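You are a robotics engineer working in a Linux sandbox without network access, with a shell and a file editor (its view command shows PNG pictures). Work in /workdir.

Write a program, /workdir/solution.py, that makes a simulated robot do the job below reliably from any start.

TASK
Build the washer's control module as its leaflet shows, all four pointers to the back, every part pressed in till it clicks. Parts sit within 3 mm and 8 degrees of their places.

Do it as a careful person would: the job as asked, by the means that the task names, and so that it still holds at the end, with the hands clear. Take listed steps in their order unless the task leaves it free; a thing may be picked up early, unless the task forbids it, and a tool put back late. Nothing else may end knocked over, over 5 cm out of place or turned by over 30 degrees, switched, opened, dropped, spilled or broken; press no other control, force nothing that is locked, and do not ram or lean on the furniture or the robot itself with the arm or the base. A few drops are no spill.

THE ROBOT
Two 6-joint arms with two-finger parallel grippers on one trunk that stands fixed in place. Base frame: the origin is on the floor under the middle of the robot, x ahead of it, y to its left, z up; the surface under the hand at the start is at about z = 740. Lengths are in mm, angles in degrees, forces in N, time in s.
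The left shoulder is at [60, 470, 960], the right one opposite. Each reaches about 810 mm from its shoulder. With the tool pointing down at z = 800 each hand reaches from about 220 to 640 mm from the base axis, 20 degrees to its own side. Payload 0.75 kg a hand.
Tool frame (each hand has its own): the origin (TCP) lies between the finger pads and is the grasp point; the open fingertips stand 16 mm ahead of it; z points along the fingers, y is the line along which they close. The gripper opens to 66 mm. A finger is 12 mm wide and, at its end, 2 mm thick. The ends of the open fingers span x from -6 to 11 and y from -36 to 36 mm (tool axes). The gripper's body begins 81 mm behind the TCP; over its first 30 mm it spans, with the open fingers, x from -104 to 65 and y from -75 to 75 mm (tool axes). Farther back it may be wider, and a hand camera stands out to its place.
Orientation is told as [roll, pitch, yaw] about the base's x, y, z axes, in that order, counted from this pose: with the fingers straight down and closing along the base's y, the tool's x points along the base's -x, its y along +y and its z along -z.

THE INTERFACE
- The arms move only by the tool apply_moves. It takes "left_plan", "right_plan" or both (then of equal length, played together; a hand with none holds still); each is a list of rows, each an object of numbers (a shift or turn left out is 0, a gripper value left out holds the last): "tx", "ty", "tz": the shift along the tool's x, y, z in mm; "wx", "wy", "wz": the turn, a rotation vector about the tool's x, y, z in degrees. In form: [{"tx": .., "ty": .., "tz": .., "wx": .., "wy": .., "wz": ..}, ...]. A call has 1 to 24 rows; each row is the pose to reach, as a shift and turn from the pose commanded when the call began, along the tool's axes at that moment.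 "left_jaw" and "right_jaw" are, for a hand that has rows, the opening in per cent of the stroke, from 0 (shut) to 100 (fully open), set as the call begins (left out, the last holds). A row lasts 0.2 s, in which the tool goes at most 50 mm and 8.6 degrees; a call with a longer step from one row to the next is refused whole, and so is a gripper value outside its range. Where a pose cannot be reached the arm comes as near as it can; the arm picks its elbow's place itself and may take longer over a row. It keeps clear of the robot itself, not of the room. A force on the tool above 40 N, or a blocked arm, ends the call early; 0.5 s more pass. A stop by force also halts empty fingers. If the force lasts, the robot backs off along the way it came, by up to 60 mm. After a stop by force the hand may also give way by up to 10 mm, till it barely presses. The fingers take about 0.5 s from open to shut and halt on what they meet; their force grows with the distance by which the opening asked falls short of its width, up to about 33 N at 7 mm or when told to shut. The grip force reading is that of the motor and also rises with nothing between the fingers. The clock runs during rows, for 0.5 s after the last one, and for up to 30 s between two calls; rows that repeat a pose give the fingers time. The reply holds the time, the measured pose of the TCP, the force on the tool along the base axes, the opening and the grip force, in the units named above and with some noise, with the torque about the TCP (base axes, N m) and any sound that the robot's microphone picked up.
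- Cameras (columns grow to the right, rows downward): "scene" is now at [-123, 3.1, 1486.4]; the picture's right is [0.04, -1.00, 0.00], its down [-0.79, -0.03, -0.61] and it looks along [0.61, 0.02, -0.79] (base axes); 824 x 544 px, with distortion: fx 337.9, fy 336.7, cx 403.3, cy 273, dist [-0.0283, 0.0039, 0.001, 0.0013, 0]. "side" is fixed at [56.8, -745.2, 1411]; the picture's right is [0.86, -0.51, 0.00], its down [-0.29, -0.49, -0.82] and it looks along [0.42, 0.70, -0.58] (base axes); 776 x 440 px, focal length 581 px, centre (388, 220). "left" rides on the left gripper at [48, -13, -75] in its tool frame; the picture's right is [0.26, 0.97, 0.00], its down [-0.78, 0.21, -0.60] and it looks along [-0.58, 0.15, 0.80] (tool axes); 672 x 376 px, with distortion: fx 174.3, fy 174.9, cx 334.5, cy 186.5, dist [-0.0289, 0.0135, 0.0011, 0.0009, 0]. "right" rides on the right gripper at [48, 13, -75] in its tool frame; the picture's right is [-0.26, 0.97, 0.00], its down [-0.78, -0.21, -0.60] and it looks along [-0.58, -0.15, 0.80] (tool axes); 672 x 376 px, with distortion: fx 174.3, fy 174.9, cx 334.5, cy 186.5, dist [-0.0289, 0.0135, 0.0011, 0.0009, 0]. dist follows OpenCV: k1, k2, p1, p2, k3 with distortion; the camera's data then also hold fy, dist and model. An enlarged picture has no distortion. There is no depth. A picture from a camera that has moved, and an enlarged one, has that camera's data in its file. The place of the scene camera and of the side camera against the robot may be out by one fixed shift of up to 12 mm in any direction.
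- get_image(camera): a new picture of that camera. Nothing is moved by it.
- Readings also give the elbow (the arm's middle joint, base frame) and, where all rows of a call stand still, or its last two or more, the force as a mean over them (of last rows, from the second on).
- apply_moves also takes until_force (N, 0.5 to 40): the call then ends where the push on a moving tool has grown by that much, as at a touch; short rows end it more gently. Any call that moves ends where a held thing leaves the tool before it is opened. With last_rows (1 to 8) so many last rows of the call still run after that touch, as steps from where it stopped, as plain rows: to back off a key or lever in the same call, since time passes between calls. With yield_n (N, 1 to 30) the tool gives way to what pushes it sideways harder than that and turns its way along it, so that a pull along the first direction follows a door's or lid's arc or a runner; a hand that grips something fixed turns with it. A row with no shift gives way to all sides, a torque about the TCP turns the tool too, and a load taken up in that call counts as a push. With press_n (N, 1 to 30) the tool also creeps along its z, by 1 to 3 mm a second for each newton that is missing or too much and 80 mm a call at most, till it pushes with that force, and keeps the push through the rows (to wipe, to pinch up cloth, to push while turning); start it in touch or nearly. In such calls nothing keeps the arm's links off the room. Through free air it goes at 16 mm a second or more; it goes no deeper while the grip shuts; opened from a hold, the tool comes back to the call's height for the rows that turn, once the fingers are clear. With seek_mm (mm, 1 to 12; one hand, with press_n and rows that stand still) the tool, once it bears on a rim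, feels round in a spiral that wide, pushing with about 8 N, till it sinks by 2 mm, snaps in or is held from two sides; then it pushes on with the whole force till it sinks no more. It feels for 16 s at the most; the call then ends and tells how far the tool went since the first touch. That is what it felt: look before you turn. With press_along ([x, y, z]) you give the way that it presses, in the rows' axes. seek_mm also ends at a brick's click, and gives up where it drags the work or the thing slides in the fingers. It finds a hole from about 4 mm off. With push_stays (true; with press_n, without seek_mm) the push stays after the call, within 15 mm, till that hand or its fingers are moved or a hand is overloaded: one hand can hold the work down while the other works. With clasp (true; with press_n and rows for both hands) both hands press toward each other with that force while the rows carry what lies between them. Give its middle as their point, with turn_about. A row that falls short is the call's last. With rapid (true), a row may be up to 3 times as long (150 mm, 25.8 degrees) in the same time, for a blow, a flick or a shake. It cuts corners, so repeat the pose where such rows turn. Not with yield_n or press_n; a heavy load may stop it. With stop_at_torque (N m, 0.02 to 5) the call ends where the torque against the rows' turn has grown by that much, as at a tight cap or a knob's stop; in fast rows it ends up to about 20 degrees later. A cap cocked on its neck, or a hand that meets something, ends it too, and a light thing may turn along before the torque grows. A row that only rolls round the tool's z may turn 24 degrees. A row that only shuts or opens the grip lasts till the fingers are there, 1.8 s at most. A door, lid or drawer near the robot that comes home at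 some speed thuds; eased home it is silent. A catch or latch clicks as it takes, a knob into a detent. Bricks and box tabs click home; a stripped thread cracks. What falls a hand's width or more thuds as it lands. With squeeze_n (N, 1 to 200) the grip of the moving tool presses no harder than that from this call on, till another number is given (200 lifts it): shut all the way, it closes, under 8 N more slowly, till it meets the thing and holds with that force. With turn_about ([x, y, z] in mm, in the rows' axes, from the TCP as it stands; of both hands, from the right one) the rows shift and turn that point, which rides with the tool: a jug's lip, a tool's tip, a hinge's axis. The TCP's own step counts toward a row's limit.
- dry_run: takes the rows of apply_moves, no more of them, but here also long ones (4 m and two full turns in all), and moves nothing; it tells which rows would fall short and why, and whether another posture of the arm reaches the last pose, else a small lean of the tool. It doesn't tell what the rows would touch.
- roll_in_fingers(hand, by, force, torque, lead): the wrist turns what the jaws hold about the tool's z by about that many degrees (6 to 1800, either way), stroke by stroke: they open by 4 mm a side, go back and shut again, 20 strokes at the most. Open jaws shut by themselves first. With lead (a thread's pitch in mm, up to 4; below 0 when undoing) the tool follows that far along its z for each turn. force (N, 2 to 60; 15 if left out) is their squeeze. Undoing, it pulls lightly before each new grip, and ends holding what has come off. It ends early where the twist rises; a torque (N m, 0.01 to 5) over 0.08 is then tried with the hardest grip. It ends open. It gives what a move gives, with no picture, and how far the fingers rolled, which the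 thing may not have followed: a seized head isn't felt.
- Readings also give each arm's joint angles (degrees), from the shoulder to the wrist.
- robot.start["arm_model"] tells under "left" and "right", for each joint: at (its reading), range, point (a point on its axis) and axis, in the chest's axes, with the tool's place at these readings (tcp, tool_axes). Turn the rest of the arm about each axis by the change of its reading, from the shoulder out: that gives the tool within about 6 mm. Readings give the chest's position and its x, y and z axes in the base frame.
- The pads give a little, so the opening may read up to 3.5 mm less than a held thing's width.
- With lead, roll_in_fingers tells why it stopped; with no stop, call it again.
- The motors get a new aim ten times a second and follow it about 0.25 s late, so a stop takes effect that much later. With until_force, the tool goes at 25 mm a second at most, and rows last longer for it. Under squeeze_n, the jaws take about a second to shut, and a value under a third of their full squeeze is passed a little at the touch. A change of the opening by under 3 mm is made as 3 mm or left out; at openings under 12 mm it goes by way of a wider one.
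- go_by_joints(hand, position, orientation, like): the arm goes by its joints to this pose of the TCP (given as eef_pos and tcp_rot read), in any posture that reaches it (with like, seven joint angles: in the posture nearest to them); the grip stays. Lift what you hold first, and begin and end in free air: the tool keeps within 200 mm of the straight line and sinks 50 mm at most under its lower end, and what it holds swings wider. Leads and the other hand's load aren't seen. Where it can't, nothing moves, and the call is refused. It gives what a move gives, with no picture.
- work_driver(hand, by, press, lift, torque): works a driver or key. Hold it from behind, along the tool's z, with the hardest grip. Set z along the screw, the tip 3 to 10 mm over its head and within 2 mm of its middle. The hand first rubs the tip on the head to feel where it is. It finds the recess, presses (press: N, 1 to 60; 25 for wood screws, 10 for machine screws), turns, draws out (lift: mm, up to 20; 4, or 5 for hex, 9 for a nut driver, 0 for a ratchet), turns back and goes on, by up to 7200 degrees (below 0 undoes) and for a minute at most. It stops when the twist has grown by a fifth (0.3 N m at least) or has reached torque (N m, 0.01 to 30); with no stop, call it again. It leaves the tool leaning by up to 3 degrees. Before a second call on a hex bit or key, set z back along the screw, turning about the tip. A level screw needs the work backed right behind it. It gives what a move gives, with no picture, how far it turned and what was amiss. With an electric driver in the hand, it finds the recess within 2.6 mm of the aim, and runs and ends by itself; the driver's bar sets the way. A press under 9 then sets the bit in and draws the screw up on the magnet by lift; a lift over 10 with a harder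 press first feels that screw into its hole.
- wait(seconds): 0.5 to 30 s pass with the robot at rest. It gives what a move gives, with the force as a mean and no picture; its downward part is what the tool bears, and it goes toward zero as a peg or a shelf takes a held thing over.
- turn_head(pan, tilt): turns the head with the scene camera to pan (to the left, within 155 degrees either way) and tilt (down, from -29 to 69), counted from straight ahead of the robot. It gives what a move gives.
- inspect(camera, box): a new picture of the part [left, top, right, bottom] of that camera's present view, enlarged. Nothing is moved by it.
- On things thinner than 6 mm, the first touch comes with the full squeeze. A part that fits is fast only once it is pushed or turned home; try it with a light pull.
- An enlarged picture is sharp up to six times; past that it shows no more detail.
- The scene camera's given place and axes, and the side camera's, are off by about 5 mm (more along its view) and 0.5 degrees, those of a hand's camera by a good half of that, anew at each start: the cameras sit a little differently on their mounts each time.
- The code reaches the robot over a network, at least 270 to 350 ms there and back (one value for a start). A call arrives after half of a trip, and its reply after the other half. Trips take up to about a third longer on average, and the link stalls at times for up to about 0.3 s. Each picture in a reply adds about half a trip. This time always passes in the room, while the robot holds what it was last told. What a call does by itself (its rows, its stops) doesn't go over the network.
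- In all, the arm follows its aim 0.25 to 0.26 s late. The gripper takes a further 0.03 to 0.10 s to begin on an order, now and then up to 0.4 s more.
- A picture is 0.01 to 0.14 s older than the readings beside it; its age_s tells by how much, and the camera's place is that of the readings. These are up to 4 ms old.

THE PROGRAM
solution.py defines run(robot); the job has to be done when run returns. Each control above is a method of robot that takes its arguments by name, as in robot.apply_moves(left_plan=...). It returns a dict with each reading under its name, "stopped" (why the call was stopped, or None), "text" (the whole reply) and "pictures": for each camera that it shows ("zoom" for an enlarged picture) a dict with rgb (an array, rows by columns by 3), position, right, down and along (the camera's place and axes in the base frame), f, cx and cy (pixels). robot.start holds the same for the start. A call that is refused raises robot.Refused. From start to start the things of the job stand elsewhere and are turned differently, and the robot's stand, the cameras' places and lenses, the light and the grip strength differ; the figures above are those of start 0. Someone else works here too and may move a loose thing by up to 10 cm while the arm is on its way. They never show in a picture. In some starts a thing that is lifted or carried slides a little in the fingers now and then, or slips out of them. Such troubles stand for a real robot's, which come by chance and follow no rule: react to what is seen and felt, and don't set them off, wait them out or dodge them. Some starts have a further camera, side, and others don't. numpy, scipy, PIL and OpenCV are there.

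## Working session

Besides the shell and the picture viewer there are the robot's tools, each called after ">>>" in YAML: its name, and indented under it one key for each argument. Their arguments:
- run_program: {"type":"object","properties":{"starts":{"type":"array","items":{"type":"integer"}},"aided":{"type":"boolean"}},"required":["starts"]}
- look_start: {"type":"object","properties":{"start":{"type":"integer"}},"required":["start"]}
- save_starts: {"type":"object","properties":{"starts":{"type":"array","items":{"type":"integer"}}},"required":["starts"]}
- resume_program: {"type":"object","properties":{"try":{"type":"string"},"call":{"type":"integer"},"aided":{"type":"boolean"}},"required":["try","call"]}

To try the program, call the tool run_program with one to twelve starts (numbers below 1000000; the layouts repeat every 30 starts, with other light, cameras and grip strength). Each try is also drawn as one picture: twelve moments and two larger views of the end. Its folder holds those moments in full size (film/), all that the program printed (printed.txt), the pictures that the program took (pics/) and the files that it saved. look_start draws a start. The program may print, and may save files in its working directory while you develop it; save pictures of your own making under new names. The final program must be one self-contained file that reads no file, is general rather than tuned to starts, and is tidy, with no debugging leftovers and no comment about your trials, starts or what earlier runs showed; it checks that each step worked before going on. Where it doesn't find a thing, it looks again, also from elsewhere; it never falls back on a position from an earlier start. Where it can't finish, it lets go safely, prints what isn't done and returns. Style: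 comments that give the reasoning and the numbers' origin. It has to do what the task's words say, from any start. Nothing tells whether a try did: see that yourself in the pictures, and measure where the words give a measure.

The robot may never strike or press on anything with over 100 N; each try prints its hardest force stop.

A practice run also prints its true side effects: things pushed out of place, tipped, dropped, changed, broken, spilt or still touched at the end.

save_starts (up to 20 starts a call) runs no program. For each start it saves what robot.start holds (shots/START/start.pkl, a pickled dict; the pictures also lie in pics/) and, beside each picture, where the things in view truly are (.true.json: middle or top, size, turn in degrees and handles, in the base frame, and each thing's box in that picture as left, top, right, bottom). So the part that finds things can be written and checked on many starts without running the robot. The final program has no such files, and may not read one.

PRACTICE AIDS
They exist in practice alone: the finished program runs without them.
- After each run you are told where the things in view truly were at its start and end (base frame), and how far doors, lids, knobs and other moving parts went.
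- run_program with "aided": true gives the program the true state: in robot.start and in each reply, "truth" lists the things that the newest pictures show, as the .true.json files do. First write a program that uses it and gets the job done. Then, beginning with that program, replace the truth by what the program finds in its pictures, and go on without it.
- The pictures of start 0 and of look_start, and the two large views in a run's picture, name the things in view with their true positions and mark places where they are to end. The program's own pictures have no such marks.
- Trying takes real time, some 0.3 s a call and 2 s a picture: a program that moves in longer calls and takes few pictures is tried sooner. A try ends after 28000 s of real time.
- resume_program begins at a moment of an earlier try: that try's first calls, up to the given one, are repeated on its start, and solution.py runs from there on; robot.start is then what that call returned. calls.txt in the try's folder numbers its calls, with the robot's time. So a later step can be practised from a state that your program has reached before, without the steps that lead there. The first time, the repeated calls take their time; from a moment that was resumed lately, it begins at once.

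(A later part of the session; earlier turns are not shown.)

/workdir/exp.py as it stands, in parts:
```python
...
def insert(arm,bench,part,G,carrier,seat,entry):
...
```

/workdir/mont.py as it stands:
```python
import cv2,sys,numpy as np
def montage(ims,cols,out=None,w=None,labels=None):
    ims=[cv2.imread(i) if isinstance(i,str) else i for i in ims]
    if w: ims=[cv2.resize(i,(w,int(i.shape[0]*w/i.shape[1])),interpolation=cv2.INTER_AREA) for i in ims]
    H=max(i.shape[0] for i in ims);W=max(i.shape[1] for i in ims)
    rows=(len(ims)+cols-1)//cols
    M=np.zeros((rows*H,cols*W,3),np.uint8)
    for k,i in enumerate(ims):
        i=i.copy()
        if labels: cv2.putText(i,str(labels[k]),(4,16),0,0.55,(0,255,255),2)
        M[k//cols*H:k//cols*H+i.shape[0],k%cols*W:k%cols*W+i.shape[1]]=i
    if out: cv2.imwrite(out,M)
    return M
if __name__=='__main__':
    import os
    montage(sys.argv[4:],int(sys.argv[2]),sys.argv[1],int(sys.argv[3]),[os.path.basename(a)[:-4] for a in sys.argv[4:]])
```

>>> run_program:
  starts: [0,1,3,5,6,7,10,13,18,19]
  aided: true

```text
start 0: the program ran to its end; ended at 2405 s after 1159 calls; force stops 0; side effects: none; picture: runs/028_start0/film.png
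truly, at the start (base frame, mm): nylon clip middle [368.0, -73.0, 758.0], turned 99.0 degrees; nylon clip middle [350.0, -167.0, 758.0], turned -19.0 degrees; main circuit board middle [556.0, 200.0, 773.0], turned -90.0 degrees; knob circuit board middle [556.0, -260.0, 772.0], turned -90.0 degrees; black relay middle [639.0, 232.0, 750.0], turned -58.0 degrees; blue relay middle [504.0, 265.0, 759.0], turned 170.0 degrees; blue relay middle [490.0, 90.0, 759.0], turned -159.0 degrees; black relay middle [435.0, 116.0, 759.0], turned -97.0 degrees; jumper plug middle [340.0, 236.0, 757.0], turned -84.0 degrees; plug-in fuse middle [372.0, 289.0, 756.0], turned -90.0 degrees; cycle dial middle [429.0, -364.0, 760.0], turned -112.0 degrees; option knob middle [375.0, -219.0, 760.0], turned -175.0 degrees; option knob middle [387.0, -32.0, 760.0], turned -58.0 degrees; option knob middle [352.0, -261.0, 760.0], turned 57.0 degrees; display module middle [335.0, 53.0, 761.0], turned -4.0 degrees; green key middle [634.0, -160.0, 748.0], turned -82.0 degrees
truly, at the end (base frame, mm): nylon clip middle [438.0, -83.0, 772.0], turned -90.0 degrees; nylon clip middle [435.0, 41.0, 772.0], turned -91.0 degrees; main circuit board middle [473.0, -21.0, 777.0], turned -89.0 degrees; knob circuit board middle [399.0, -22.0, 776.0], turned -89.0 degrees; black relay middle [461.0, 120.0, 767.0], turned 90.0 degrees; blue relay middle [479.0, 9.0, 784.0], turned 91.0 degrees; blue relay middle [479.0, -51.0, 784.0], turned 92.0 degrees; black relay middle [478.0, 37.0, 784.0], turned 90.0 degrees; jumper plug middle [457.0, 57.0, 780.0], turned 91.0 degrees; plug-in fuse middle [489.0, -98.0, 781.0], turned 92.0 degrees; cycle dial middle [400.0, 34.0, 783.0], turned -91.0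 degrees; option knob middle [414.0, -94.0, 783.0], turned -89.0 degrees; option knob middle [413.0, -66.0, 783.0], turned -89.0 degrees; option knob middle [413.0, -38.0, 783.0], turned -90.0 degrees; display module middle [401.0, -6.0, 780.0], turned 91.0 degrees; green key middle [385.0, -38.0, 779.0], turned -90.0 degrees
calls 1159 troubles 19 cpu 176 undone ['black relay']

start 1: the program ran to its end; ended at 2289 s after 1119 calls; force stops 0; side effects: none; picture: runs/028_start1/film.png
truly, at the start (base frame, mm): nylon clip middle [415.0, 32.0, 758.0], turned 15.0 degrees; nylon clip middle [579.0, -147.0, 758.0], turned 138.0 degrees; main circuit board middle [656.0, 300.0, 773.0], turned -90.0 degrees; knob circuit board middle [656.0, -160.0, 772.0], turned -90.0 degrees; black relay middle [437.0, 120.0, 759.0], turned -160.0 degrees; blue relay middle [529.0, 460.0, 748.0], turned 168.0 degrees; blue relay middle [586.0, 331.0, 759.0], turned -124.0 degrees; black relay middle [516.0, 299.0, 759.0], turned -159.0 degrees; jumper plug middle [499.0, 32.0, 757.0], turned -114.0 degrees; plug-in fuse middle [492.0, 368.0, 756.0], turned 13.0 degrees; cycle dial middle [441.0, -254.0, 760.0], turned -134.0 degrees; option knob middle [498.0, 99.0, 760.0], turned 88.0 degrees; option knob middle [502.0, 173.0, 760.0], turned -143.0 degrees; option knob middle [531.0, -71.0, 760.0], turned -179.0 degrees; display module middle [458.0, 176.0, 761.0], turned 171.0 degrees; green key middle [458.0, -193.0, 757.0], turned -115.0 degrees
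truly, at the end (base frame, mm): nylon clip middle [478.0, 173.0, 772.0], turned 90.0 degrees; nylon clip middle [478.0, 49.0, 772.0], turned -90.0 degrees; main circuit board middle [515.0, 111.0, 777.0], turned -90.0 degrees; knob circuit board middle [441.0, 111.0, 776.0], turned -90.0 degrees; black relay middle [520.0, 169.0, 784.0], turned 90.0 degrees; blue relay middle [520.0, 141.0, 784.0], turned 90.0 degrees; blue relay middle [520.0, 81.0, 784.0], turned 90.0 degrees; black relay middle [520.0, 53.0, 784.0], turned 89.0 degrees; jumper plug middle [501.0, 189.0, 781.0], turned 90.0 degrees; plug-in fuse middle [528.0, 33.0, 782.0], turned 89.0 degrees; cycle dial middle [443.0, 167.0, 783.0], turned -91.0 degrees; option knob middle [454.0, 67.0, 783.0], turned -90.0 degrees; option knob middle [454.0, 95.0, 783.0], turned -91.0 degrees; option knob middle [453.0, 39.0, 783.0], turned -90.0 degrees; display module middle [443.0, 127.0, 780.0], turned 90.0 degrees; green key middle [426.0, 95.0, 779.0], turned 90.0 degrees
calls 1119 troubles 1 cpu 130 undone []

start 3: the program ran to its end; ended at 2284 s after 1157 calls; force stops 0; side effects: none; picture: runs/028_start3/film.png
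truly, at the start (base frame, mm): nylon clip middle [307.0, 176.0, 758.0], turned 177.0 degrees; nylon clip middle [354.0, 36.0, 758.0], turned 36.0 degrees; main circuit board middle [556.0, 400.0, 773.0], turned -90.0 degrees; knob circuit board middle [556.0, -60.0, 772.0], turned -90.0 degrees; black relay middle [312.0, 18.0, 759.0], turned -6.0 degrees; blue relay middle [321.0, 250.0, 759.0], turned -21.0 degrees; blue relay middle [314.0, 375.0, 759.0], turned 68.0 degrees; black relay middle [636.0, 417.0, 750.0], turned -91.0 degrees; jumper plug middle [354.0, 77.0, 757.0], turned -94.0 degrees; plug-in fuse middle [406.0, 429.0, 765.0], turned 100.0 degrees; cycle dial middle [312.0, 105.0, 760.0], turned 84.0 degrees; option knob middle [359.0, 305.0, 760.0], turned 105.0 degrees; option knob middle [308.0, -92.0, 760.0], turned 88.0 degrees; option knob middle [385.0, 131.0, 760.0], turned -165.0 degrees; display module middle [420.0, 258.0, 761.0], turned 31.0 degrees; green key middle [348.0, -165.0, 757.0], turned -71.0 degrees
truly, at the end (base frame, mm): nylon clip middle [448.0, 83.0, 772.0], turned -90.0 degrees; nylon clip middle [446.0, 207.0, 772.0], turned -90.0 degrees; main circuit board middle [485.0, 146.0, 777.0], turned -89.0 degrees; knob circuit board middle [411.0, 145.0, 776.0], turned -89.0 degrees; black relay middle [489.0, 204.0, 783.0], turned 91.0 degrees; blue relay middle [490.0, 176.0, 784.0], turned 90.0 degrees; blue relay middle [491.0, 116.0, 784.0], turned 91.0 degrees; black relay middle [516.0, 393.0, 759.0], turned 180.0 degrees; jumper plug middle [469.0, 224.0, 781.0], turned 91.0 degrees; plug-in fuse middle [500.0, 68.0, 782.0], turned 91.0 degrees; cycle dial middle [412.0, 201.0, 783.0], turned -90.0 degrees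; option knob middle [424.0, 101.0, 783.0], turned -88.0 degrees; option knob middle [424.0, 129.0, 783.0], turned -89.0 degrees; option knob middle [425.0, 73.0, 783.0], turned -89.0 degrees; display module middle [412.0, 161.0, 780.0], turned 91.0 degrees; green key middle [396.0, 129.0, 779.0], turned 91.0 degrees
calls 1157 troubles 18 cpu 164 undone ['black relay']

start 5: the program ran to its end; ended at 5446 s after 2758 calls; force stops 0; side effects: none; picture: runs/028_start5/film.png
truly, at the start (base frame, mm): nylon clip middle [488.0, 63.0, 758.0], turned -56.0 degrees; nylon clip middle [589.0, -137.0, 758.0], turned -3.0 degrees; main circuit board middle [656.0, 350.0, 773.0], turned -90.0 degrees; knob circuit board middle [656.0, -110.0, 772.0], turned -90.0 degrees; black relay middle [439.0, 13.0, 759.0], turned 30.0 degrees; blue relay middle [591.0, 278.0, 759.0], turned 31.0 degrees; blue relay middle [413.0, 339.0, 759.0], turned -60.0 degrees; black relay middle [587.0, 363.0, 759.0], turned -113.0 degrees; jumper plug middle [516.0, 120.0, 757.0], turned -45.0 degrees; plug-in fuse middle [452.0, 378.0, 756.0], turned 48.0 degrees; cycle dial middle [429.0, -111.0, 760.0], turned 159.0 degrees; option knob middle [413.0, 126.0, 760.0], turned 60.0 degrees; option knob middle [470.0, -41.0, 760.0], turned -105.0 degrees; option knob middle [465.0, 108.0, 760.0], turned -152.0 degrees; display module middle [426.0, 417.0, 761.0], turned 179.0 degrees; green key middle [424.0, -164.0, 757.0], turned 147.0 degrees
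truly, at the end (base frame, mm): nylon clip middle [475.0, 171.0, 773.0], turned 92.0 degrees; nylon clip middle [475.0, 47.0, 772.0], turned -90.0 degrees; main circuit board middle [512.0, 110.0, 777.0], turned -90.0 degrees; knob circuit board middle [438.0, 109.0, 776.0], turned -90.0 degrees; black relay middle [517.0, 168.0, 784.0], turned 90.0 degrees; blue relay middle [517.0, 80.0, 784.0], turned 90.0 degrees; blue relay middle [517.0, 140.0, 784.0], turned 90.0 degrees; black relay middle [517.0, 52.0, 784.0], turned 90.0 degrees; jumper plug middle [497.0, 188.0, 781.0], turned -89.0 degrees; plug-in fuse middle [526.0, 32.0, 781.0], turned 90.0 degrees; cycle dial middle [439.0, 165.0, 783.0], turned -89.0 degrees; option knob middle [451.0, 93.0, 783.0], turned -89.0 degrees; option knob middle [451.0, -194.0, 760.0], turned 93.0 degrees; option knob middle [451.0, 65.0, 783.0], turned -89.0 degrees; display module middle [439.0, 125.0, 781.0], turned -89.0 degrees; green key middle [424.0, 93.0, 779.0], turned 91.0 degrees
calls 2758 troubles 8 cpu 352 undone ['knob']

start 6: the program ran to its end; ended at 2661 s after 1186 calls; force stops 0; side effects: none; picture: runs/028_start6/film.png
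truly, at the start (base frame, mm): nylon clip middle [374.0, 64.0, 758.0], turned 92.0 degrees; nylon clip middle [660.0, -128.0, 747.0], turned -61.0 degrees; main circuit board middle [556.0, 300.0, 773.0], turned -90.0 degrees; knob circuit board middle [556.0, -160.0, 772.0], turned -90.0 degrees; black relay middle [619.0, 137.0, 759.0], turned -112.0 degrees; blue relay middle [363.0, 197.0, 759.0], turned -166.0 degrees; blue relay middle [342.0, 380.0, 759.0], turned 85.0 degrees; black relay middle [319.0, 342.0, 759.0], turned -87.0 degrees; jumper plug middle [427.0, 275.0, 757.0], turned 69.0 degrees; plug-in fuse middle [374.0, 371.0, 756.0], turned -31.0 degrees; cycle dial middle [349.0, -235.0, 760.0], turned -105.0 degrees; option knob middle [359.0, 16.0, 760.0], turned -27.0 degrees; option knob middle [345.0, -101.0, 760.0], turned 97.0 degrees; option knob middle [362.0, -42.0, 760.0], turned 62.0 degrees; display module middle [412.0, 176.0, 761.0], turned 1.0 degrees; green key middle [614.0, -199.0, 757.0], turned -158.0 degrees
truly, at the end (base frame, mm): nylon clip middle [463.0, 50.0, 772.0], turned 89.0 degrees; nylon clip middle [465.0, 174.0, 772.0], turned -90.0 degrees; main circuit board middle [501.0, 111.0, 777.0], turned -91.0 degrees; knob circuit board middle [427.0, 112.0, 776.0], turned -91.0 degrees; black relay middle [508.0, 169.0, 784.0], turned 89.0 degrees; blue relay middle [507.0, 141.0, 784.0], turned 89.0 degrees; blue relay middle [506.0, 81.0, 784.0], turned 89.0 degrees; black relay middle [505.0, 53.0, 784.0], turned 89.0 degrees; jumper plug middle [489.0, 189.0, 781.0], turned 88.0 degrees; plug-in fuse middle [513.0, 33.0, 782.0], turned 90.0 degrees; cycle dial middle [430.0, 168.0, 783.0], turned -92.0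 degrees; option knob middle [439.0, 68.0, 783.0], turned -91.0 degrees; option knob middle [438.0, 40.0, 783.0], turned -92.0 degrees; option knob middle [440.0, 96.0, 783.0], turned -92.0 degrees; display module middle [429.0, 128.0, 780.0], turned -92.0 degrees; green key middle [412.0, 97.0, 779.0], turned 89.0 degrees
calls 1186 troubles 7 cpu 399 undone []

start 7: the program ran to its end; ended at 2377 s after 1131 calls; force stops 0; side effects: none; picture: runs/028_start7/film.png
truly, at the start (base frame, mm): nylon clip middle [410.0, -160.0, 758.0], turned -45.0 degrees; nylon clip middle [364.0, -276.0, 758.0], turned 105.0 degrees; main circuit board middle [606.0, 200.0, 773.0], turned -90.0 degrees; knob circuit board middle [606.0, -260.0, 772.0], turned -90.0 degrees; black relay middle [359.0, 133.0, 759.0], turned 66.0 degrees; blue relay middle [441.0, -5.0, 759.0], turned 56.0 degrees; blue relay middle [533.0, 108.0, 759.0], turned 76.0 degrees; black relay middle [377.0, 166.0, 759.0], turned 9.0 degrees; jumper plug middle [364.0, 213.0, 757.0], turned -40.0 degrees; plug-in fuse middle [443.0, -162.0, 756.0], turned 143.0 degrees; cycle dial middle [498.0, -236.0, 760.0], turned -165.0 degrees; option knob middle [449.0, -104.0, 760.0], turned 80.0 degrees; option knob middle [392.0, -8.0, 760.0], turned -8.0 degrees; option knob middle [394.0, -233.0, 760.0], turned -160.0 degrees; display module middle [685.0, 166.0, 754.0], turned 110.0 degrees; green key middle [395.0, -55.0, 757.0], turned -45.0 degrees
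truly, at the end (base frame, mm): nylon clip middle [430.0, -103.0, 773.0], turned -91.0 degrees; nylon clip middle [430.0, 21.0, 772.0], turned -92.0 degrees; main circuit board middle [467.0, -41.0, 777.0], turned -90.0 degrees; knob circuit board middle [393.0, -41.0, 776.0], turned -90.0 degrees; black relay middle [473.0, 17.0, 784.0], turned 89.0 degrees; blue relay middle [473.0, -11.0, 784.0], turned 91.0 degrees; blue relay middle [473.0, -71.0, 784.0], turned 92.0 degrees; black relay middle [473.0, -99.0, 784.0], turned 91.0 degrees; jumper plug middle [453.0, 37.0, 781.0], turned -89.0 degrees; plug-in fuse middle [481.0, -119.0, 781.0], turned 90.0 degrees; cycle dial middle [395.0, 15.0, 783.0], turned -90.0 degrees; option knob middle [406.0, -57.0, 783.0], turned -89.0 degrees; option knob middle [406.0, -85.0, 783.0], turned -90.0 degrees; option knob middle [406.0, -113.0, 783.0], turned -90.0 degrees; display module middle [395.0, -25.0, 780.0], turned 90.0 degrees; green key middle [379.0, -57.0, 779.0], turned 91.0 degrees
calls 1131 troubles 3 cpu 123 undone []

start 10: the program ran to its end; ended at 3218 s after 1607 calls; force stops 2, the hardest at 40 N; side effects: none; picture: runs/028_start10/film.png
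truly, at the start (base frame, mm): nylon clip middle [395.0, -116.0, 758.0], turned 97.0 degrees; nylon clip middle [464.0, -402.0, 758.0], turned -110.0 degrees; main circuit board middle [556.0, 150.0, 773.0], turned -90.0 degrees; knob circuit board middle [556.0, -310.0, 772.0], turned -90.0 degrees; black relay middle [337.0, 18.0, 759.0], turned 12.0 degrees; blue relay middle [423.0, 119.0, 761.0], turned 86.0 degrees; blue relay middle [372.0, -34.0, 759.0], turned -170.0 degrees; black relay middle [437.0, 207.0, 759.0], turned -80.0 degrees; jumper plug middle [405.0, -213.0, 757.0], turned 88.0 degrees; plug-in fuse middle [426.0, 37.0, 756.0], turned 104.0 degrees; cycle dial middle [343.0, -174.0, 760.0], turned -81.0 degrees; option knob middle [319.0, -19.0, 760.0], turned -90.0 degrees; option knob middle [313.0, -333.0, 760.0], turned 107.0 degrees; option knob middle [328.0, -380.0, 760.0], turned 99.0 degrees; display module middle [654.0, 88.0, 754.0], turned 41.0 degrees; green key middle [360.0, -285.0, 757.0], turned 43.0 degrees
truly, at the end (base frame, mm): nylon clip middle [476.0, -352.0, 758.0], turned 91.0 degrees; nylon clip middle [464.0, -403.0, 758.0], turned -110.0 degrees; main circuit board middle [471.0, -46.0, 777.0], turned -89.0 degrees; knob circuit board middle [397.0, -48.0, 776.0], turned -89.0 degrees; black relay middle [478.0, -104.0, 784.0], turned 93.0 degrees; blue relay middle [478.0, -76.0, 784.0], turned 89.0 degrees; blue relay middle [476.0, -16.0, 784.0], turned 93.0 degrees; black relay middle [475.0, 12.0, 784.0], turned 90.0 degrees; jumper plug middle [455.0, 32.0, 781.0], turned 92.0 degrees; plug-in fuse middle [405.0, -395.0, 764.0], turned -90.0 degrees; cycle dial middle [398.0, 8.0, 783.0], turned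 -90.0 degrees; option knob middle [411.0, -91.0, 783.0], turned -89.0 degrees; option knob middle [410.0, -63.0, 783.0], turned -88.0 degrees; option knob middle [411.0, -119.0, 783.0], turned -89.0 degrees; display module middle [398.0, -32.0, 780.0], turned -88.0 degrees; green key middle [383.0, -64.0, 778.0], turned 90.0 degrees
calls 1607 troubles 55 cpu 341 undone ['clip', 'clip', 'fuse']

start 13: the program ran to its end; ended at 2740 s after 1348 calls; force stops 0; side effects: none; picture: runs/028_start13/film.png
truly, at the start (base frame, mm): nylon clip middle [640.0, -82.0, 751.0], turned 0.0 degrees; nylon clip middle [385.0, -12.0, 758.0], turned -52.0 degrees; main circuit board middle [556.0, 300.0, 773.0], turned -90.0 degrees; knob circuit board middle [556.0, -160.0, 772.0], turned -90.0 degrees; black relay middle [332.0, 408.0, 759.0], turned -44.0 degrees; blue relay middle [306.0, 280.0, 759.0], turned 14.0 degrees; blue relay middle [355.0, 197.0, 759.0], turned -173.0 degrees; black relay middle [379.0, 85.0, 759.0], turned -88.0 degrees; jumper plug middle [457.0, -78.0, 757.0], turned -41.0 degrees; plug-in fuse middle [353.0, 291.0, 756.0], turned -144.0 degrees; cycle dial middle [327.0, -218.0, 760.0], turned 164.0 degrees; option knob middle [632.0, 216.0, 749.0], turned -40.0 degrees; option knob middle [329.0, 158.0, 760.0], turned 73.0 degrees; option knob middle [455.0, -148.0, 760.0], turned -81.0 degrees; display module middle [435.0, 385.0, 761.0], turned -144.0 degrees; green key middle [396.0, 165.0, 757.0], turned -175.0 degrees
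truly, at the end (base frame, mm): nylon clip middle [458.0, 38.0, 772.0], turned 91.0 degrees; nylon clip middle [453.0, 162.0, 772.0], turned 93.0 degrees; main circuit board middle [492.0, 102.0, 777.0], turned -88.0 degrees; knob circuit board middle [418.0, 99.0, 776.0], turned -88.0 degrees; black relay middle [500.0, 44.0, 785.0], turned 91.0 degrees; blue relay middle [499.0, 72.0, 784.0], turned 92.0 degrees; blue relay middle [496.0, 132.0, 784.0], turned 92.0 degrees; black relay middle [495.0, 160.0, 784.0], turned 92.0 degrees; jumper plug middle [475.0, 179.0, 780.0], turned 91.0 degrees; plug-in fuse middle [509.0, 24.0, 782.0], turned 92.0 degrees; cycle dial middle [418.0, 155.0, 783.0], turned -89.0 degrees; option knob middle [615.0, 19.0, 760.0], turned -140.0 degrees; option knob middle [433.0, 55.0, 783.0], turned -88.0 degrees; option knob middle [432.0, 83.0, 783.0], turned -88.0 degrees; display module middle [435.0, 385.0, 761.0], turned -144.0 degrees; green key middle [405.0, 82.0, 779.0], turned 93.0 degrees
calls 1348 troubles 22 cpu 213 undone ['display', 'knob']

start 18: the program ran to its end; ended at 2826 s after 1243 calls; force stops 0; side effects: none; picture: runs/028_start18/film.png
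truly, at the start (base frame, mm): nylon clip middle [612.0, -219.0, 758.0], turned -124.0 degrees; nylon clip middle [345.0, -127.0, 758.0], turned 31.0 degrees; main circuit board middle [556.0, 300.0, 773.0], turned -90.0 degrees; knob circuit board middle [556.0, -160.0, 772.0], turned -90.0 degrees; black relay middle [667.0, 341.0, 748.0], turned -170.0 degrees; blue relay middle [349.0, 138.0, 759.0], turned -63.0 degrees; blue relay middle [637.0, 113.0, 750.0], turned -5.0 degrees; black relay middle [472.0, 241.0, 759.0], turned -88.0 degrees; jumper plug middle [481.0, 194.0, 757.0], turned -88.0 degrees; plug-in fuse middle [619.0, 318.0, 756.0], turned -25.0 degrees; cycle dial middle [349.0, -38.0, 760.0], turned -15.0 degrees; option knob middle [413.0, 17.0, 760.0], turned -130.0 degrees; option knob middle [328.0, 22.0, 760.0], turned -125.0 degrees; option knob middle [324.0, -255.0, 760.0], turned -136.0 degrees; display module middle [652.0, 257.0, 750.0], turned 67.0 degrees; green key middle [401.0, 72.0, 757.0], turned 20.0 degrees
truly, at the end (base frame, mm): nylon clip middle [448.0, 47.0, 772.0], turned -90.0 degrees; nylon clip middle [447.0, 171.0, 773.0], turned 92.0 degrees; main circuit board middle [485.0, 109.0, 777.0], turned -90.0 degrees; knob circuit board middle [411.0, 109.0, 776.0], turned -90.0 degrees; black relay middle [491.0, 51.0, 784.0], turned -90.0 degrees; blue relay middle [490.0, 139.0, 784.0], turned 90.0 degrees; blue relay middle [491.0, 79.0, 784.0], turned -89.0 degrees; black relay middle [490.0, 167.0, 784.0], turned 90.0 degrees; jumper plug middle [471.0, 187.0, 781.0], turned 90.0 degrees; plug-in fuse middle [499.0, 31.0, 782.0], turned 91.0 degrees; cycle dial middle [413.0, 165.0, 783.0], turned -89.0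 degrees; option knob middle [424.0, 93.0, 783.0], turned -92.0 degrees; option knob middle [424.0, 65.0, 783.0], turned -89.0 degrees; option knob middle [425.0, 37.0, 783.0], turned -88.0 degrees; display module middle [413.0, 124.0, 780.0], turned 90.0 degrees; green key middle [397.0, 93.0, 779.0], turned 89.0 degrees
calls 1243 troubles 4 cpu 155 undone ['yellow key']

start 19: the program ran to its end; ended at 2216 s after 1081 calls; force stops 0; side effects: none; picture: runs/028_start19/film.png
truly, at the start (base frame, mm): nylon clip middle [498.0, -173.0, 758.0], turned 114.0 degrees; nylon clip middle [314.0, -105.0, 758.0], turned 165.0 degrees; main circuit board middle [556.0, 300.0, 773.0], turned -90.0 degrees; knob circuit board middle [556.0, -160.0, 772.0], turned -90.0 degrees; black relay middle [648.0, 102.0, 754.0], turned 106.0 degrees; blue relay middle [645.0, 364.0, 750.0], turned 151.0 degrees; blue relay middle [427.0, 372.0, 759.0], turned -38.0 degrees; black relay middle [347.0, 172.0, 759.0], turned -108.0 degrees; jumper plug middle [332.0, 208.0, 757.0], turned -36.0 degrees; plug-in fuse middle [392.0, 166.0, 756.0], turned -145.0 degrees; cycle dial middle [359.0, -168.0, 760.0], turned -97.0 degrees; option knob middle [417.0, 62.0, 760.0], turned 28.0 degrees; option knob middle [449.0, -248.0, 760.0], turned 79.0 degrees; option knob middle [396.0, -59.0, 760.0], turned -96.0 degrees; display module middle [335.0, 275.0, 761.0], turned -159.0 degrees; green key middle [353.0, -16.0, 757.0], turned -37.0 degrees
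truly, at the end (base frame, mm): nylon clip middle [432.0, 40.0, 772.0], turned -91.0 degrees; nylon clip middle [434.0, 164.0, 772.0], turned 90.0 degrees; main circuit board middle [470.0, 102.0, 777.0], turned -91.0 degrees; knob circuit board middle [396.0, 103.0, 776.0], turned -91.0 degrees; black relay middle [475.0, 44.0, 783.0], turned 91.0 degrees; blue relay middle [476.0, 72.0, 784.0], turned -90.0 degrees; blue relay middle [476.0, 132.0, 783.0], turned 89.0 degrees; black relay middle [477.0, 160.0, 783.0], turned 90.0 degrees; jumper plug middle [457.0, 180.0, 780.0], turned 89.0 degrees; plug-in fuse middle [483.0, 24.0, 782.0], turned 89.0 degrees; cycle dial middle [399.0, 159.0, 783.0], turned -94.0 degrees; option knob middle [408.0, 31.0, 783.0], turned -88.0 degrees; option knob middle [409.0, 87.0, 783.0], turned -91.0 degrees; option knob middle [408.0, 59.0, 783.0], turned -91.0 degrees; display module middle [398.0, 119.0, 781.0], turned 89.0 degrees; green key middle [381.0, 87.0, 779.0], turned 90.0 degrees
calls 1081 troubles 0 cpu 150 undone []
```

```bash
cd /workdir; cp -r src src_028; for s in 0 1 3 5 6 7 10 13 18 19; do echo "== $s: $(grep PLACE runs/028_start$s/log.txt | tail -1)"; grep -h "TROUBLE\|NO WAY\|FAILED\|forgets" runs/028_start$s/log.txt | cut -c1-90 | sed 's/forgets \([a-z ]*\) .*/forgets \1/' | sort | uniq -c | sort -rn | head -12; done
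```

```text
== 0: PLACE[1121 2338s cpu 174 real 2955] dial (2.0, 56.0, 6.0)
     16 TROUBLE a black relay is not where it was
      2 forgets yellow key
      1 TROUBLE the yellow key does not stand in its seat as it should
      1 TROUBLE the right arm was stopped: stopped in row 18 (right hand): the held thing left the
      1 TROUBLE the fingers missed the yellow key
      1 STEP FAILED [('black relay', 'main board', (6, -58, 10.5))]
== 1: PLACE[1057 2176s cpu 125 real 2833] dial (2.0, 56.0, 6.0)
      1 TROUBLE the fingers missed the blue key
== 3: PLACE[1117 2213s cpu 161 real 2960] dial (2.0, 56.0, 6.0)
     16 TROUBLE a black relay is not where it was
      1 forgets jumper
      1 TROUBLE the jumper does not stand in its seat as it should
      1 TROUBLE a display is not where it was
      1 STEP FAILED [('black relay', 'main board', (6, -58, 10.5))]
== 5: PLACE[2599 5134s cpu 333 real 5705] knob (13.0, -72.0, 6.0)
      4 TROUBLE a black relay is not where it was
      2 TROUBLE the fingers missed the knob
      1 forgets knob
      1 forgets jumper
      1 forgets blue key
      1 TROUBLE the left arm was stopped: stopped in row 4 (left hand): the held thing left the to
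      1 TROUBLE the knob does not stand in its seat as it should
== 6: PLACE[1121 2535s cpu 393 real 3323] dial (2.0, 56.0, 6.0)
      7 TROUBLE a clip is not where it was
== 7: PLACE[1093 2309s cpu 121 real 2860] dial (2.0, 56.0, 6.0)
      2 TROUBLE a fuse is not where it was
      1 forgets jumper
      1 TROUBLE the jumper does not stand in its seat as it should
== 10: PLACE[1567 3153s cpu 339 real 3691] dial (2.0, 56.0, 6.0)
     32 TROUBLE a clip is not where it was
     17 TROUBLE a fuse is not where it was
      2 TROUBLE the right arm was stopped: stopped in row 7 (right hand): the force on the tool pa
      1 forgets blue relay
      1 TROUBLE the right arm fell short
      1 TROUBLE the fingers missed the housing
      1 TROUBLE the blue relay does not stand in its seat as it should
      1 TROUBLE a blue relay is not where it was
      1 STEP FAILED [('fuse', 'main board', (14, -78, 10.5))]
      1 STEP FAILED [('clip', 'housing', (0, 62, 16.1)), ('clip', 'housing', (0, -62, 16.1))]
== 13: PLACE[1342 2722s cpu 212 real 3180] knob (13.0, -72.0, 6.0)
     15 TROUBLE a display is not where it was
      4 TROUBLE a clip is not where it was
      4 NO WAY knob 1
      1 TROUBLE the left arm was stopped: stopped in row 5 (left hand): the held thing left the to
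      1 TROUBLE the fingers missed the display
      1 TROUBLE a black relay is not where it was
      1 STEP FAILED [('knob', 'knob board', (13, -72, 6))]
      1 STEP FAILED [('display', 'knob board', (2, 16, 10.5))]
== 18: PLACE[1199 2738s cpu 151 real 3076] dial (2.0, 56.0, 6.0)
      4 NO WAY yellow key 0
      1 forgets jumper
      1 TROUBLE the right arm was stopped: stopped in row 8 (right hand): the held thing left the 
      1 TROUBLE the left arm was stopped: stopped in row 11 (left hand): the held thing left the t
      1 TROUBLE a yellow key is not where it was
      1 TROUBLE a blue relay is not where it was
      1 STEP FAILED [('yellow key', 'knob board', (-14, -44, 9.5))]
== 19: PLACE[1036 2129s cpu 145 real 2777] dial (2.0, 56.0, 6.0)
```

```bash
cd /workdir && cat > tmp/bad.py <<'E'
import sys,re,glob,cv2; sys.path.insert(0,'/workdir')
from mont import montage
run=sys.argv[1]; crops=[];labels=[]
for d in sorted(glob.glob(f'runs/{run}_start*')):
    L=open(d+'/log.txt').read().split('\n'); seen={}
    for i,l in enumerate(L):
        m=re.match(r'TROUBLE a (.*) is not where',l)
        if m:
            seen[m.group(1)]=seen.get(m.group(1),0)+1
            if seen[m.group(1)]>2: continue
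            n=int(L[i-1].split()[-1]); plan=[x for x in L[:i] if 'PLAN[' in x or 'FETCH' in x][-1]
            print(d[-7:],n,L[i-2].strip()[:130],'|',plan.strip()[:100])
            crops.append(cv2.imread(d+'/s%04d_find.jpg'%n)); labels.append('%s %d %s'%(d.split('start')[1],n,m.group(1)))
montage(crops,4,'tmp/o.png',480,labels)
E
python tmp/bad.py 028
```

```text
_start0 472 find 0.09 [ 0.32 -0.4  -0.48 -1.34 -0.95 -1.19] TRUTH err [-0.3 -0.1 -0.8] tilt 2/0 | PLAN[469 1056s] pick black relay left 1.9 at [-59. 150.  20.] lean 38>38 close X tip [-0. -3. 10.] -
_start0 483 find 0.05 [-0.29 -0.12 -0.59  0.48 -0.67 -0.63] TRUTH err [-0.1 -0.4 -0.9] tilt 2/0 | PLAN[481 1077s] pick black relay left 1.9 at [-59. 150.  20.] lean 37>38 close X tip [ 0.  3. 10.] -
start10 67 find 0.01 [-0.28  0.46 -0.15  0.33  1.65 -1.56] TRUTH err [ 0.  -0.6 -0.1] tilt 88/90 | PLAN[65 178s] pick blue relay right 10.0 at [-149.   49.    8.] lean 0>0 close Y tip [ 0.  0. 10.] -
start10 97 find -0.03 [-0.29  0.56 -0.21  0.05  0.82  0.1 ] TRUTH err [-0.3 -0.8 -0.2] tilt 89/90 | PLAN[92 254s] pick fuse left 12.8 at [-91. 118.   5.] lean 0>0 close Y tip [0.  0.  8.5] -> mat [-15
start10 266 find 0.32 [-0.34 -0.16  0.44 -0.21  0.25  0.05] TRUTH err [ 0.8  0.4 -0.2] tilt 95/94 | PLAN[264 603s] pick clip right 4.1 at [ -43. -270.    7.] lean 50>45 close X tip [ 0.  0. 12.] -> ho
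start10 277 find 0.31 [-1.12 -0.35 -0.02 -0.09 -0.53  0.36] TRUTH err [ 1.   0.3 -0.2] tilt 95/94 | PLAN[275 626s] pick clip right 4.0 at [ -44. -269.    7.] lean 50>45 close X tip [ 0.  0. 12.] -> ho
start10 1067 find 0.29 [-1.13 -0.21 -0.08 -1.23  0.9  -1.41] TRUTH err [0.2 0.  0.4] tilt 2/0 | PLAN[1065 2232s] pick fuse right 0.7 at [-114. -315.   17.] lean 7>7 close X tip [0.  0.  8.5] -> ma
start13 298 find 0.34 [ 0.03 -0.04 -0.03  0.37 -0.07 -0.47] TRUTH err [ 0.5 -0.3 -0.2] tilt 117/117 | FETCH clip right 9.0 [ 119.87 -149.35   -1.55] lean 40 26.496567348195693
start13 316 find 0.28 [ 0.08 -0.12 -0.11  0.42  0.05 -1.2 ] TRUTH err [ 0.6 -0.2 -0.4] tilt 117/117 | FETCH clip right 9.0 [ 119.86 -149.36   -1.55] lean 40 26.492146457855892
start13 582 find -1.05 [ 0.06  0.64 -1.1   2.49  0.32  0.47] TRUTH err [-56.6  29.6   0.3] tilt 90/90 | PLAN[580 1238s] pick black relay left 12.3 at [-192.  335.    8.] lean 0>0 close Y tip [ 0.  0. 10.]
start13 1022 find 0.31 [ 0.02  0.03 -0.79  0.22 -2.3  -0.35] TRUTH err [-0.5 -0.4 -0.3] tilt 92/90 | PLAN[1020 2123s] pick display left 11.7 at [-88. 318.  10.] lean 37>52 close Y tip [3.  0.  6.5] -> 
start13 1033 find 0.24 [-0.41 -0.88  0.62 -0.24  0.8  -0.24] TRUTH err [-1.1 -0.1 -0.3] tilt 89/90 | PLAN[1031 2144s] pick display left 11.6 at [-87. 318.  10.] lean 37>52 close Y tip [3.  0.  6.5] -> 
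start18 413 find 0.26 [ 0.41 -0.43  0.   -0.59 -0.56  1.09] TRUTH err [ 0.2  0.1 -0.4] tilt 89/90 | PLAN[410 888s] pick blue relay left 2.0 at [ 32. 225.  10.] lean 45>45 close X tip [ 0.  3. 13.] -> 
start18 773 find 0.26 [ 0.04  0.04  0.49  0.15 -1.42 -0.28] | FETCH yellow key right 4.9 [  -3.58 -380.22   -2.11] lean 16 18.9560310393735
_start3 501 find 0.03 [-0.57  0.43  0.93 -0.37  1.43  0.99] TRUTH err [-0.  -0.9 -0.4] tilt 89/90 | PLAN[498 1077s] pick black relay left 4.7 at [ -4. 225.   8.] lean 45>45 close Y tip [ 3.  0. 13.] -
_start3 512 find 0.05 [-0.63 -0.23  0.02 -1.02  1.44  1.21] TRUTH err [ 0.2 -0.5 -0.4] tilt 88/90 | PLAN[510 1095s] pick black relay left 4.5 at [ -4. 226.   8.] lean 45>45 close Y tip [ 3.  0. 13.] -
_start3 970 find 0.23 [  -7.18   -4.92    8.45   -3.67 -112.78    2.6 ] TRUTH err [3.2 9.5 5.5] tilt 113/0 | PLAN[968 1948s] pick display left 0.6 at [-157.  315.   14.] lean 0>0 close Y tip [0.  0.  6.5] -> k
_start5 68 find 0.02 [-0.65 -0.04  0.06  0.58  0.63 -0.91] TRUTH err [-0.1  0.2 -0.5] tilt 89/90 | PLAN[65 190s] pick black relay left 10.3 at [-179. -110.    8.] lean 15>15 close Y tip [ 0.  0. 10.]
_start5 184 find -0.04 [-0.09  0.53 -0.31 -0.09 -0.42  0.26] TRUTH err [-0.8  0.2 -0.1] tilt 90/90 | PLAN[180 448s] pick black relay right 14.8 at [-179. -110.    8.] lean 30>30 close Y tip [ 0.  0. 10
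_start6 260 find 0.35 [ 0.07  0.1   0.12 -0.11  0.04  0.  ] TRUTH err [ 0.1 -0.5  0.1] tilt 94/94 | PLAN[254 591s] pick clip left 5.6 at [-147.   -3.    7.] lean 49>45 close X tip [ 0.  0. 12.] -> hou
_start6 276 find 0.29 [ 0.   -0.94 -1.97  0.62 -0.2   0.21] TRUTH err [-0.  -2.6 -0.8] tilt 95/94 | PLAN[270 622s] pick clip left 5.6 at [-147.   -3.    7.] lean 49>45 close X tip [ 0.  0. 12.] -> hou
_start7 770 find 0.26 [ 0.31 -0.33  0.66  0.11  0.07  0.63] TRUTH err [ 0.  -0.9 -0.7] tilt 90/90 | PLAN[763 1675s] pick fuse right 15.8 at [  34. -226.    5.] lean 52>38 close Y tip [1.5 0.  8.5] -> 
_start7 818 find 0.25 [ 0.92  0.8  -0.65 -0.31 -0.49 -0.48] TRUTH err [-0.7 -0.4  0.8] tilt 1/0 | PLAN[814 1775s] pick fuse right 0.7 at [-114. -150.   18.] lean 7>8 close X tip [0.  0.  8.5] -> mai
```

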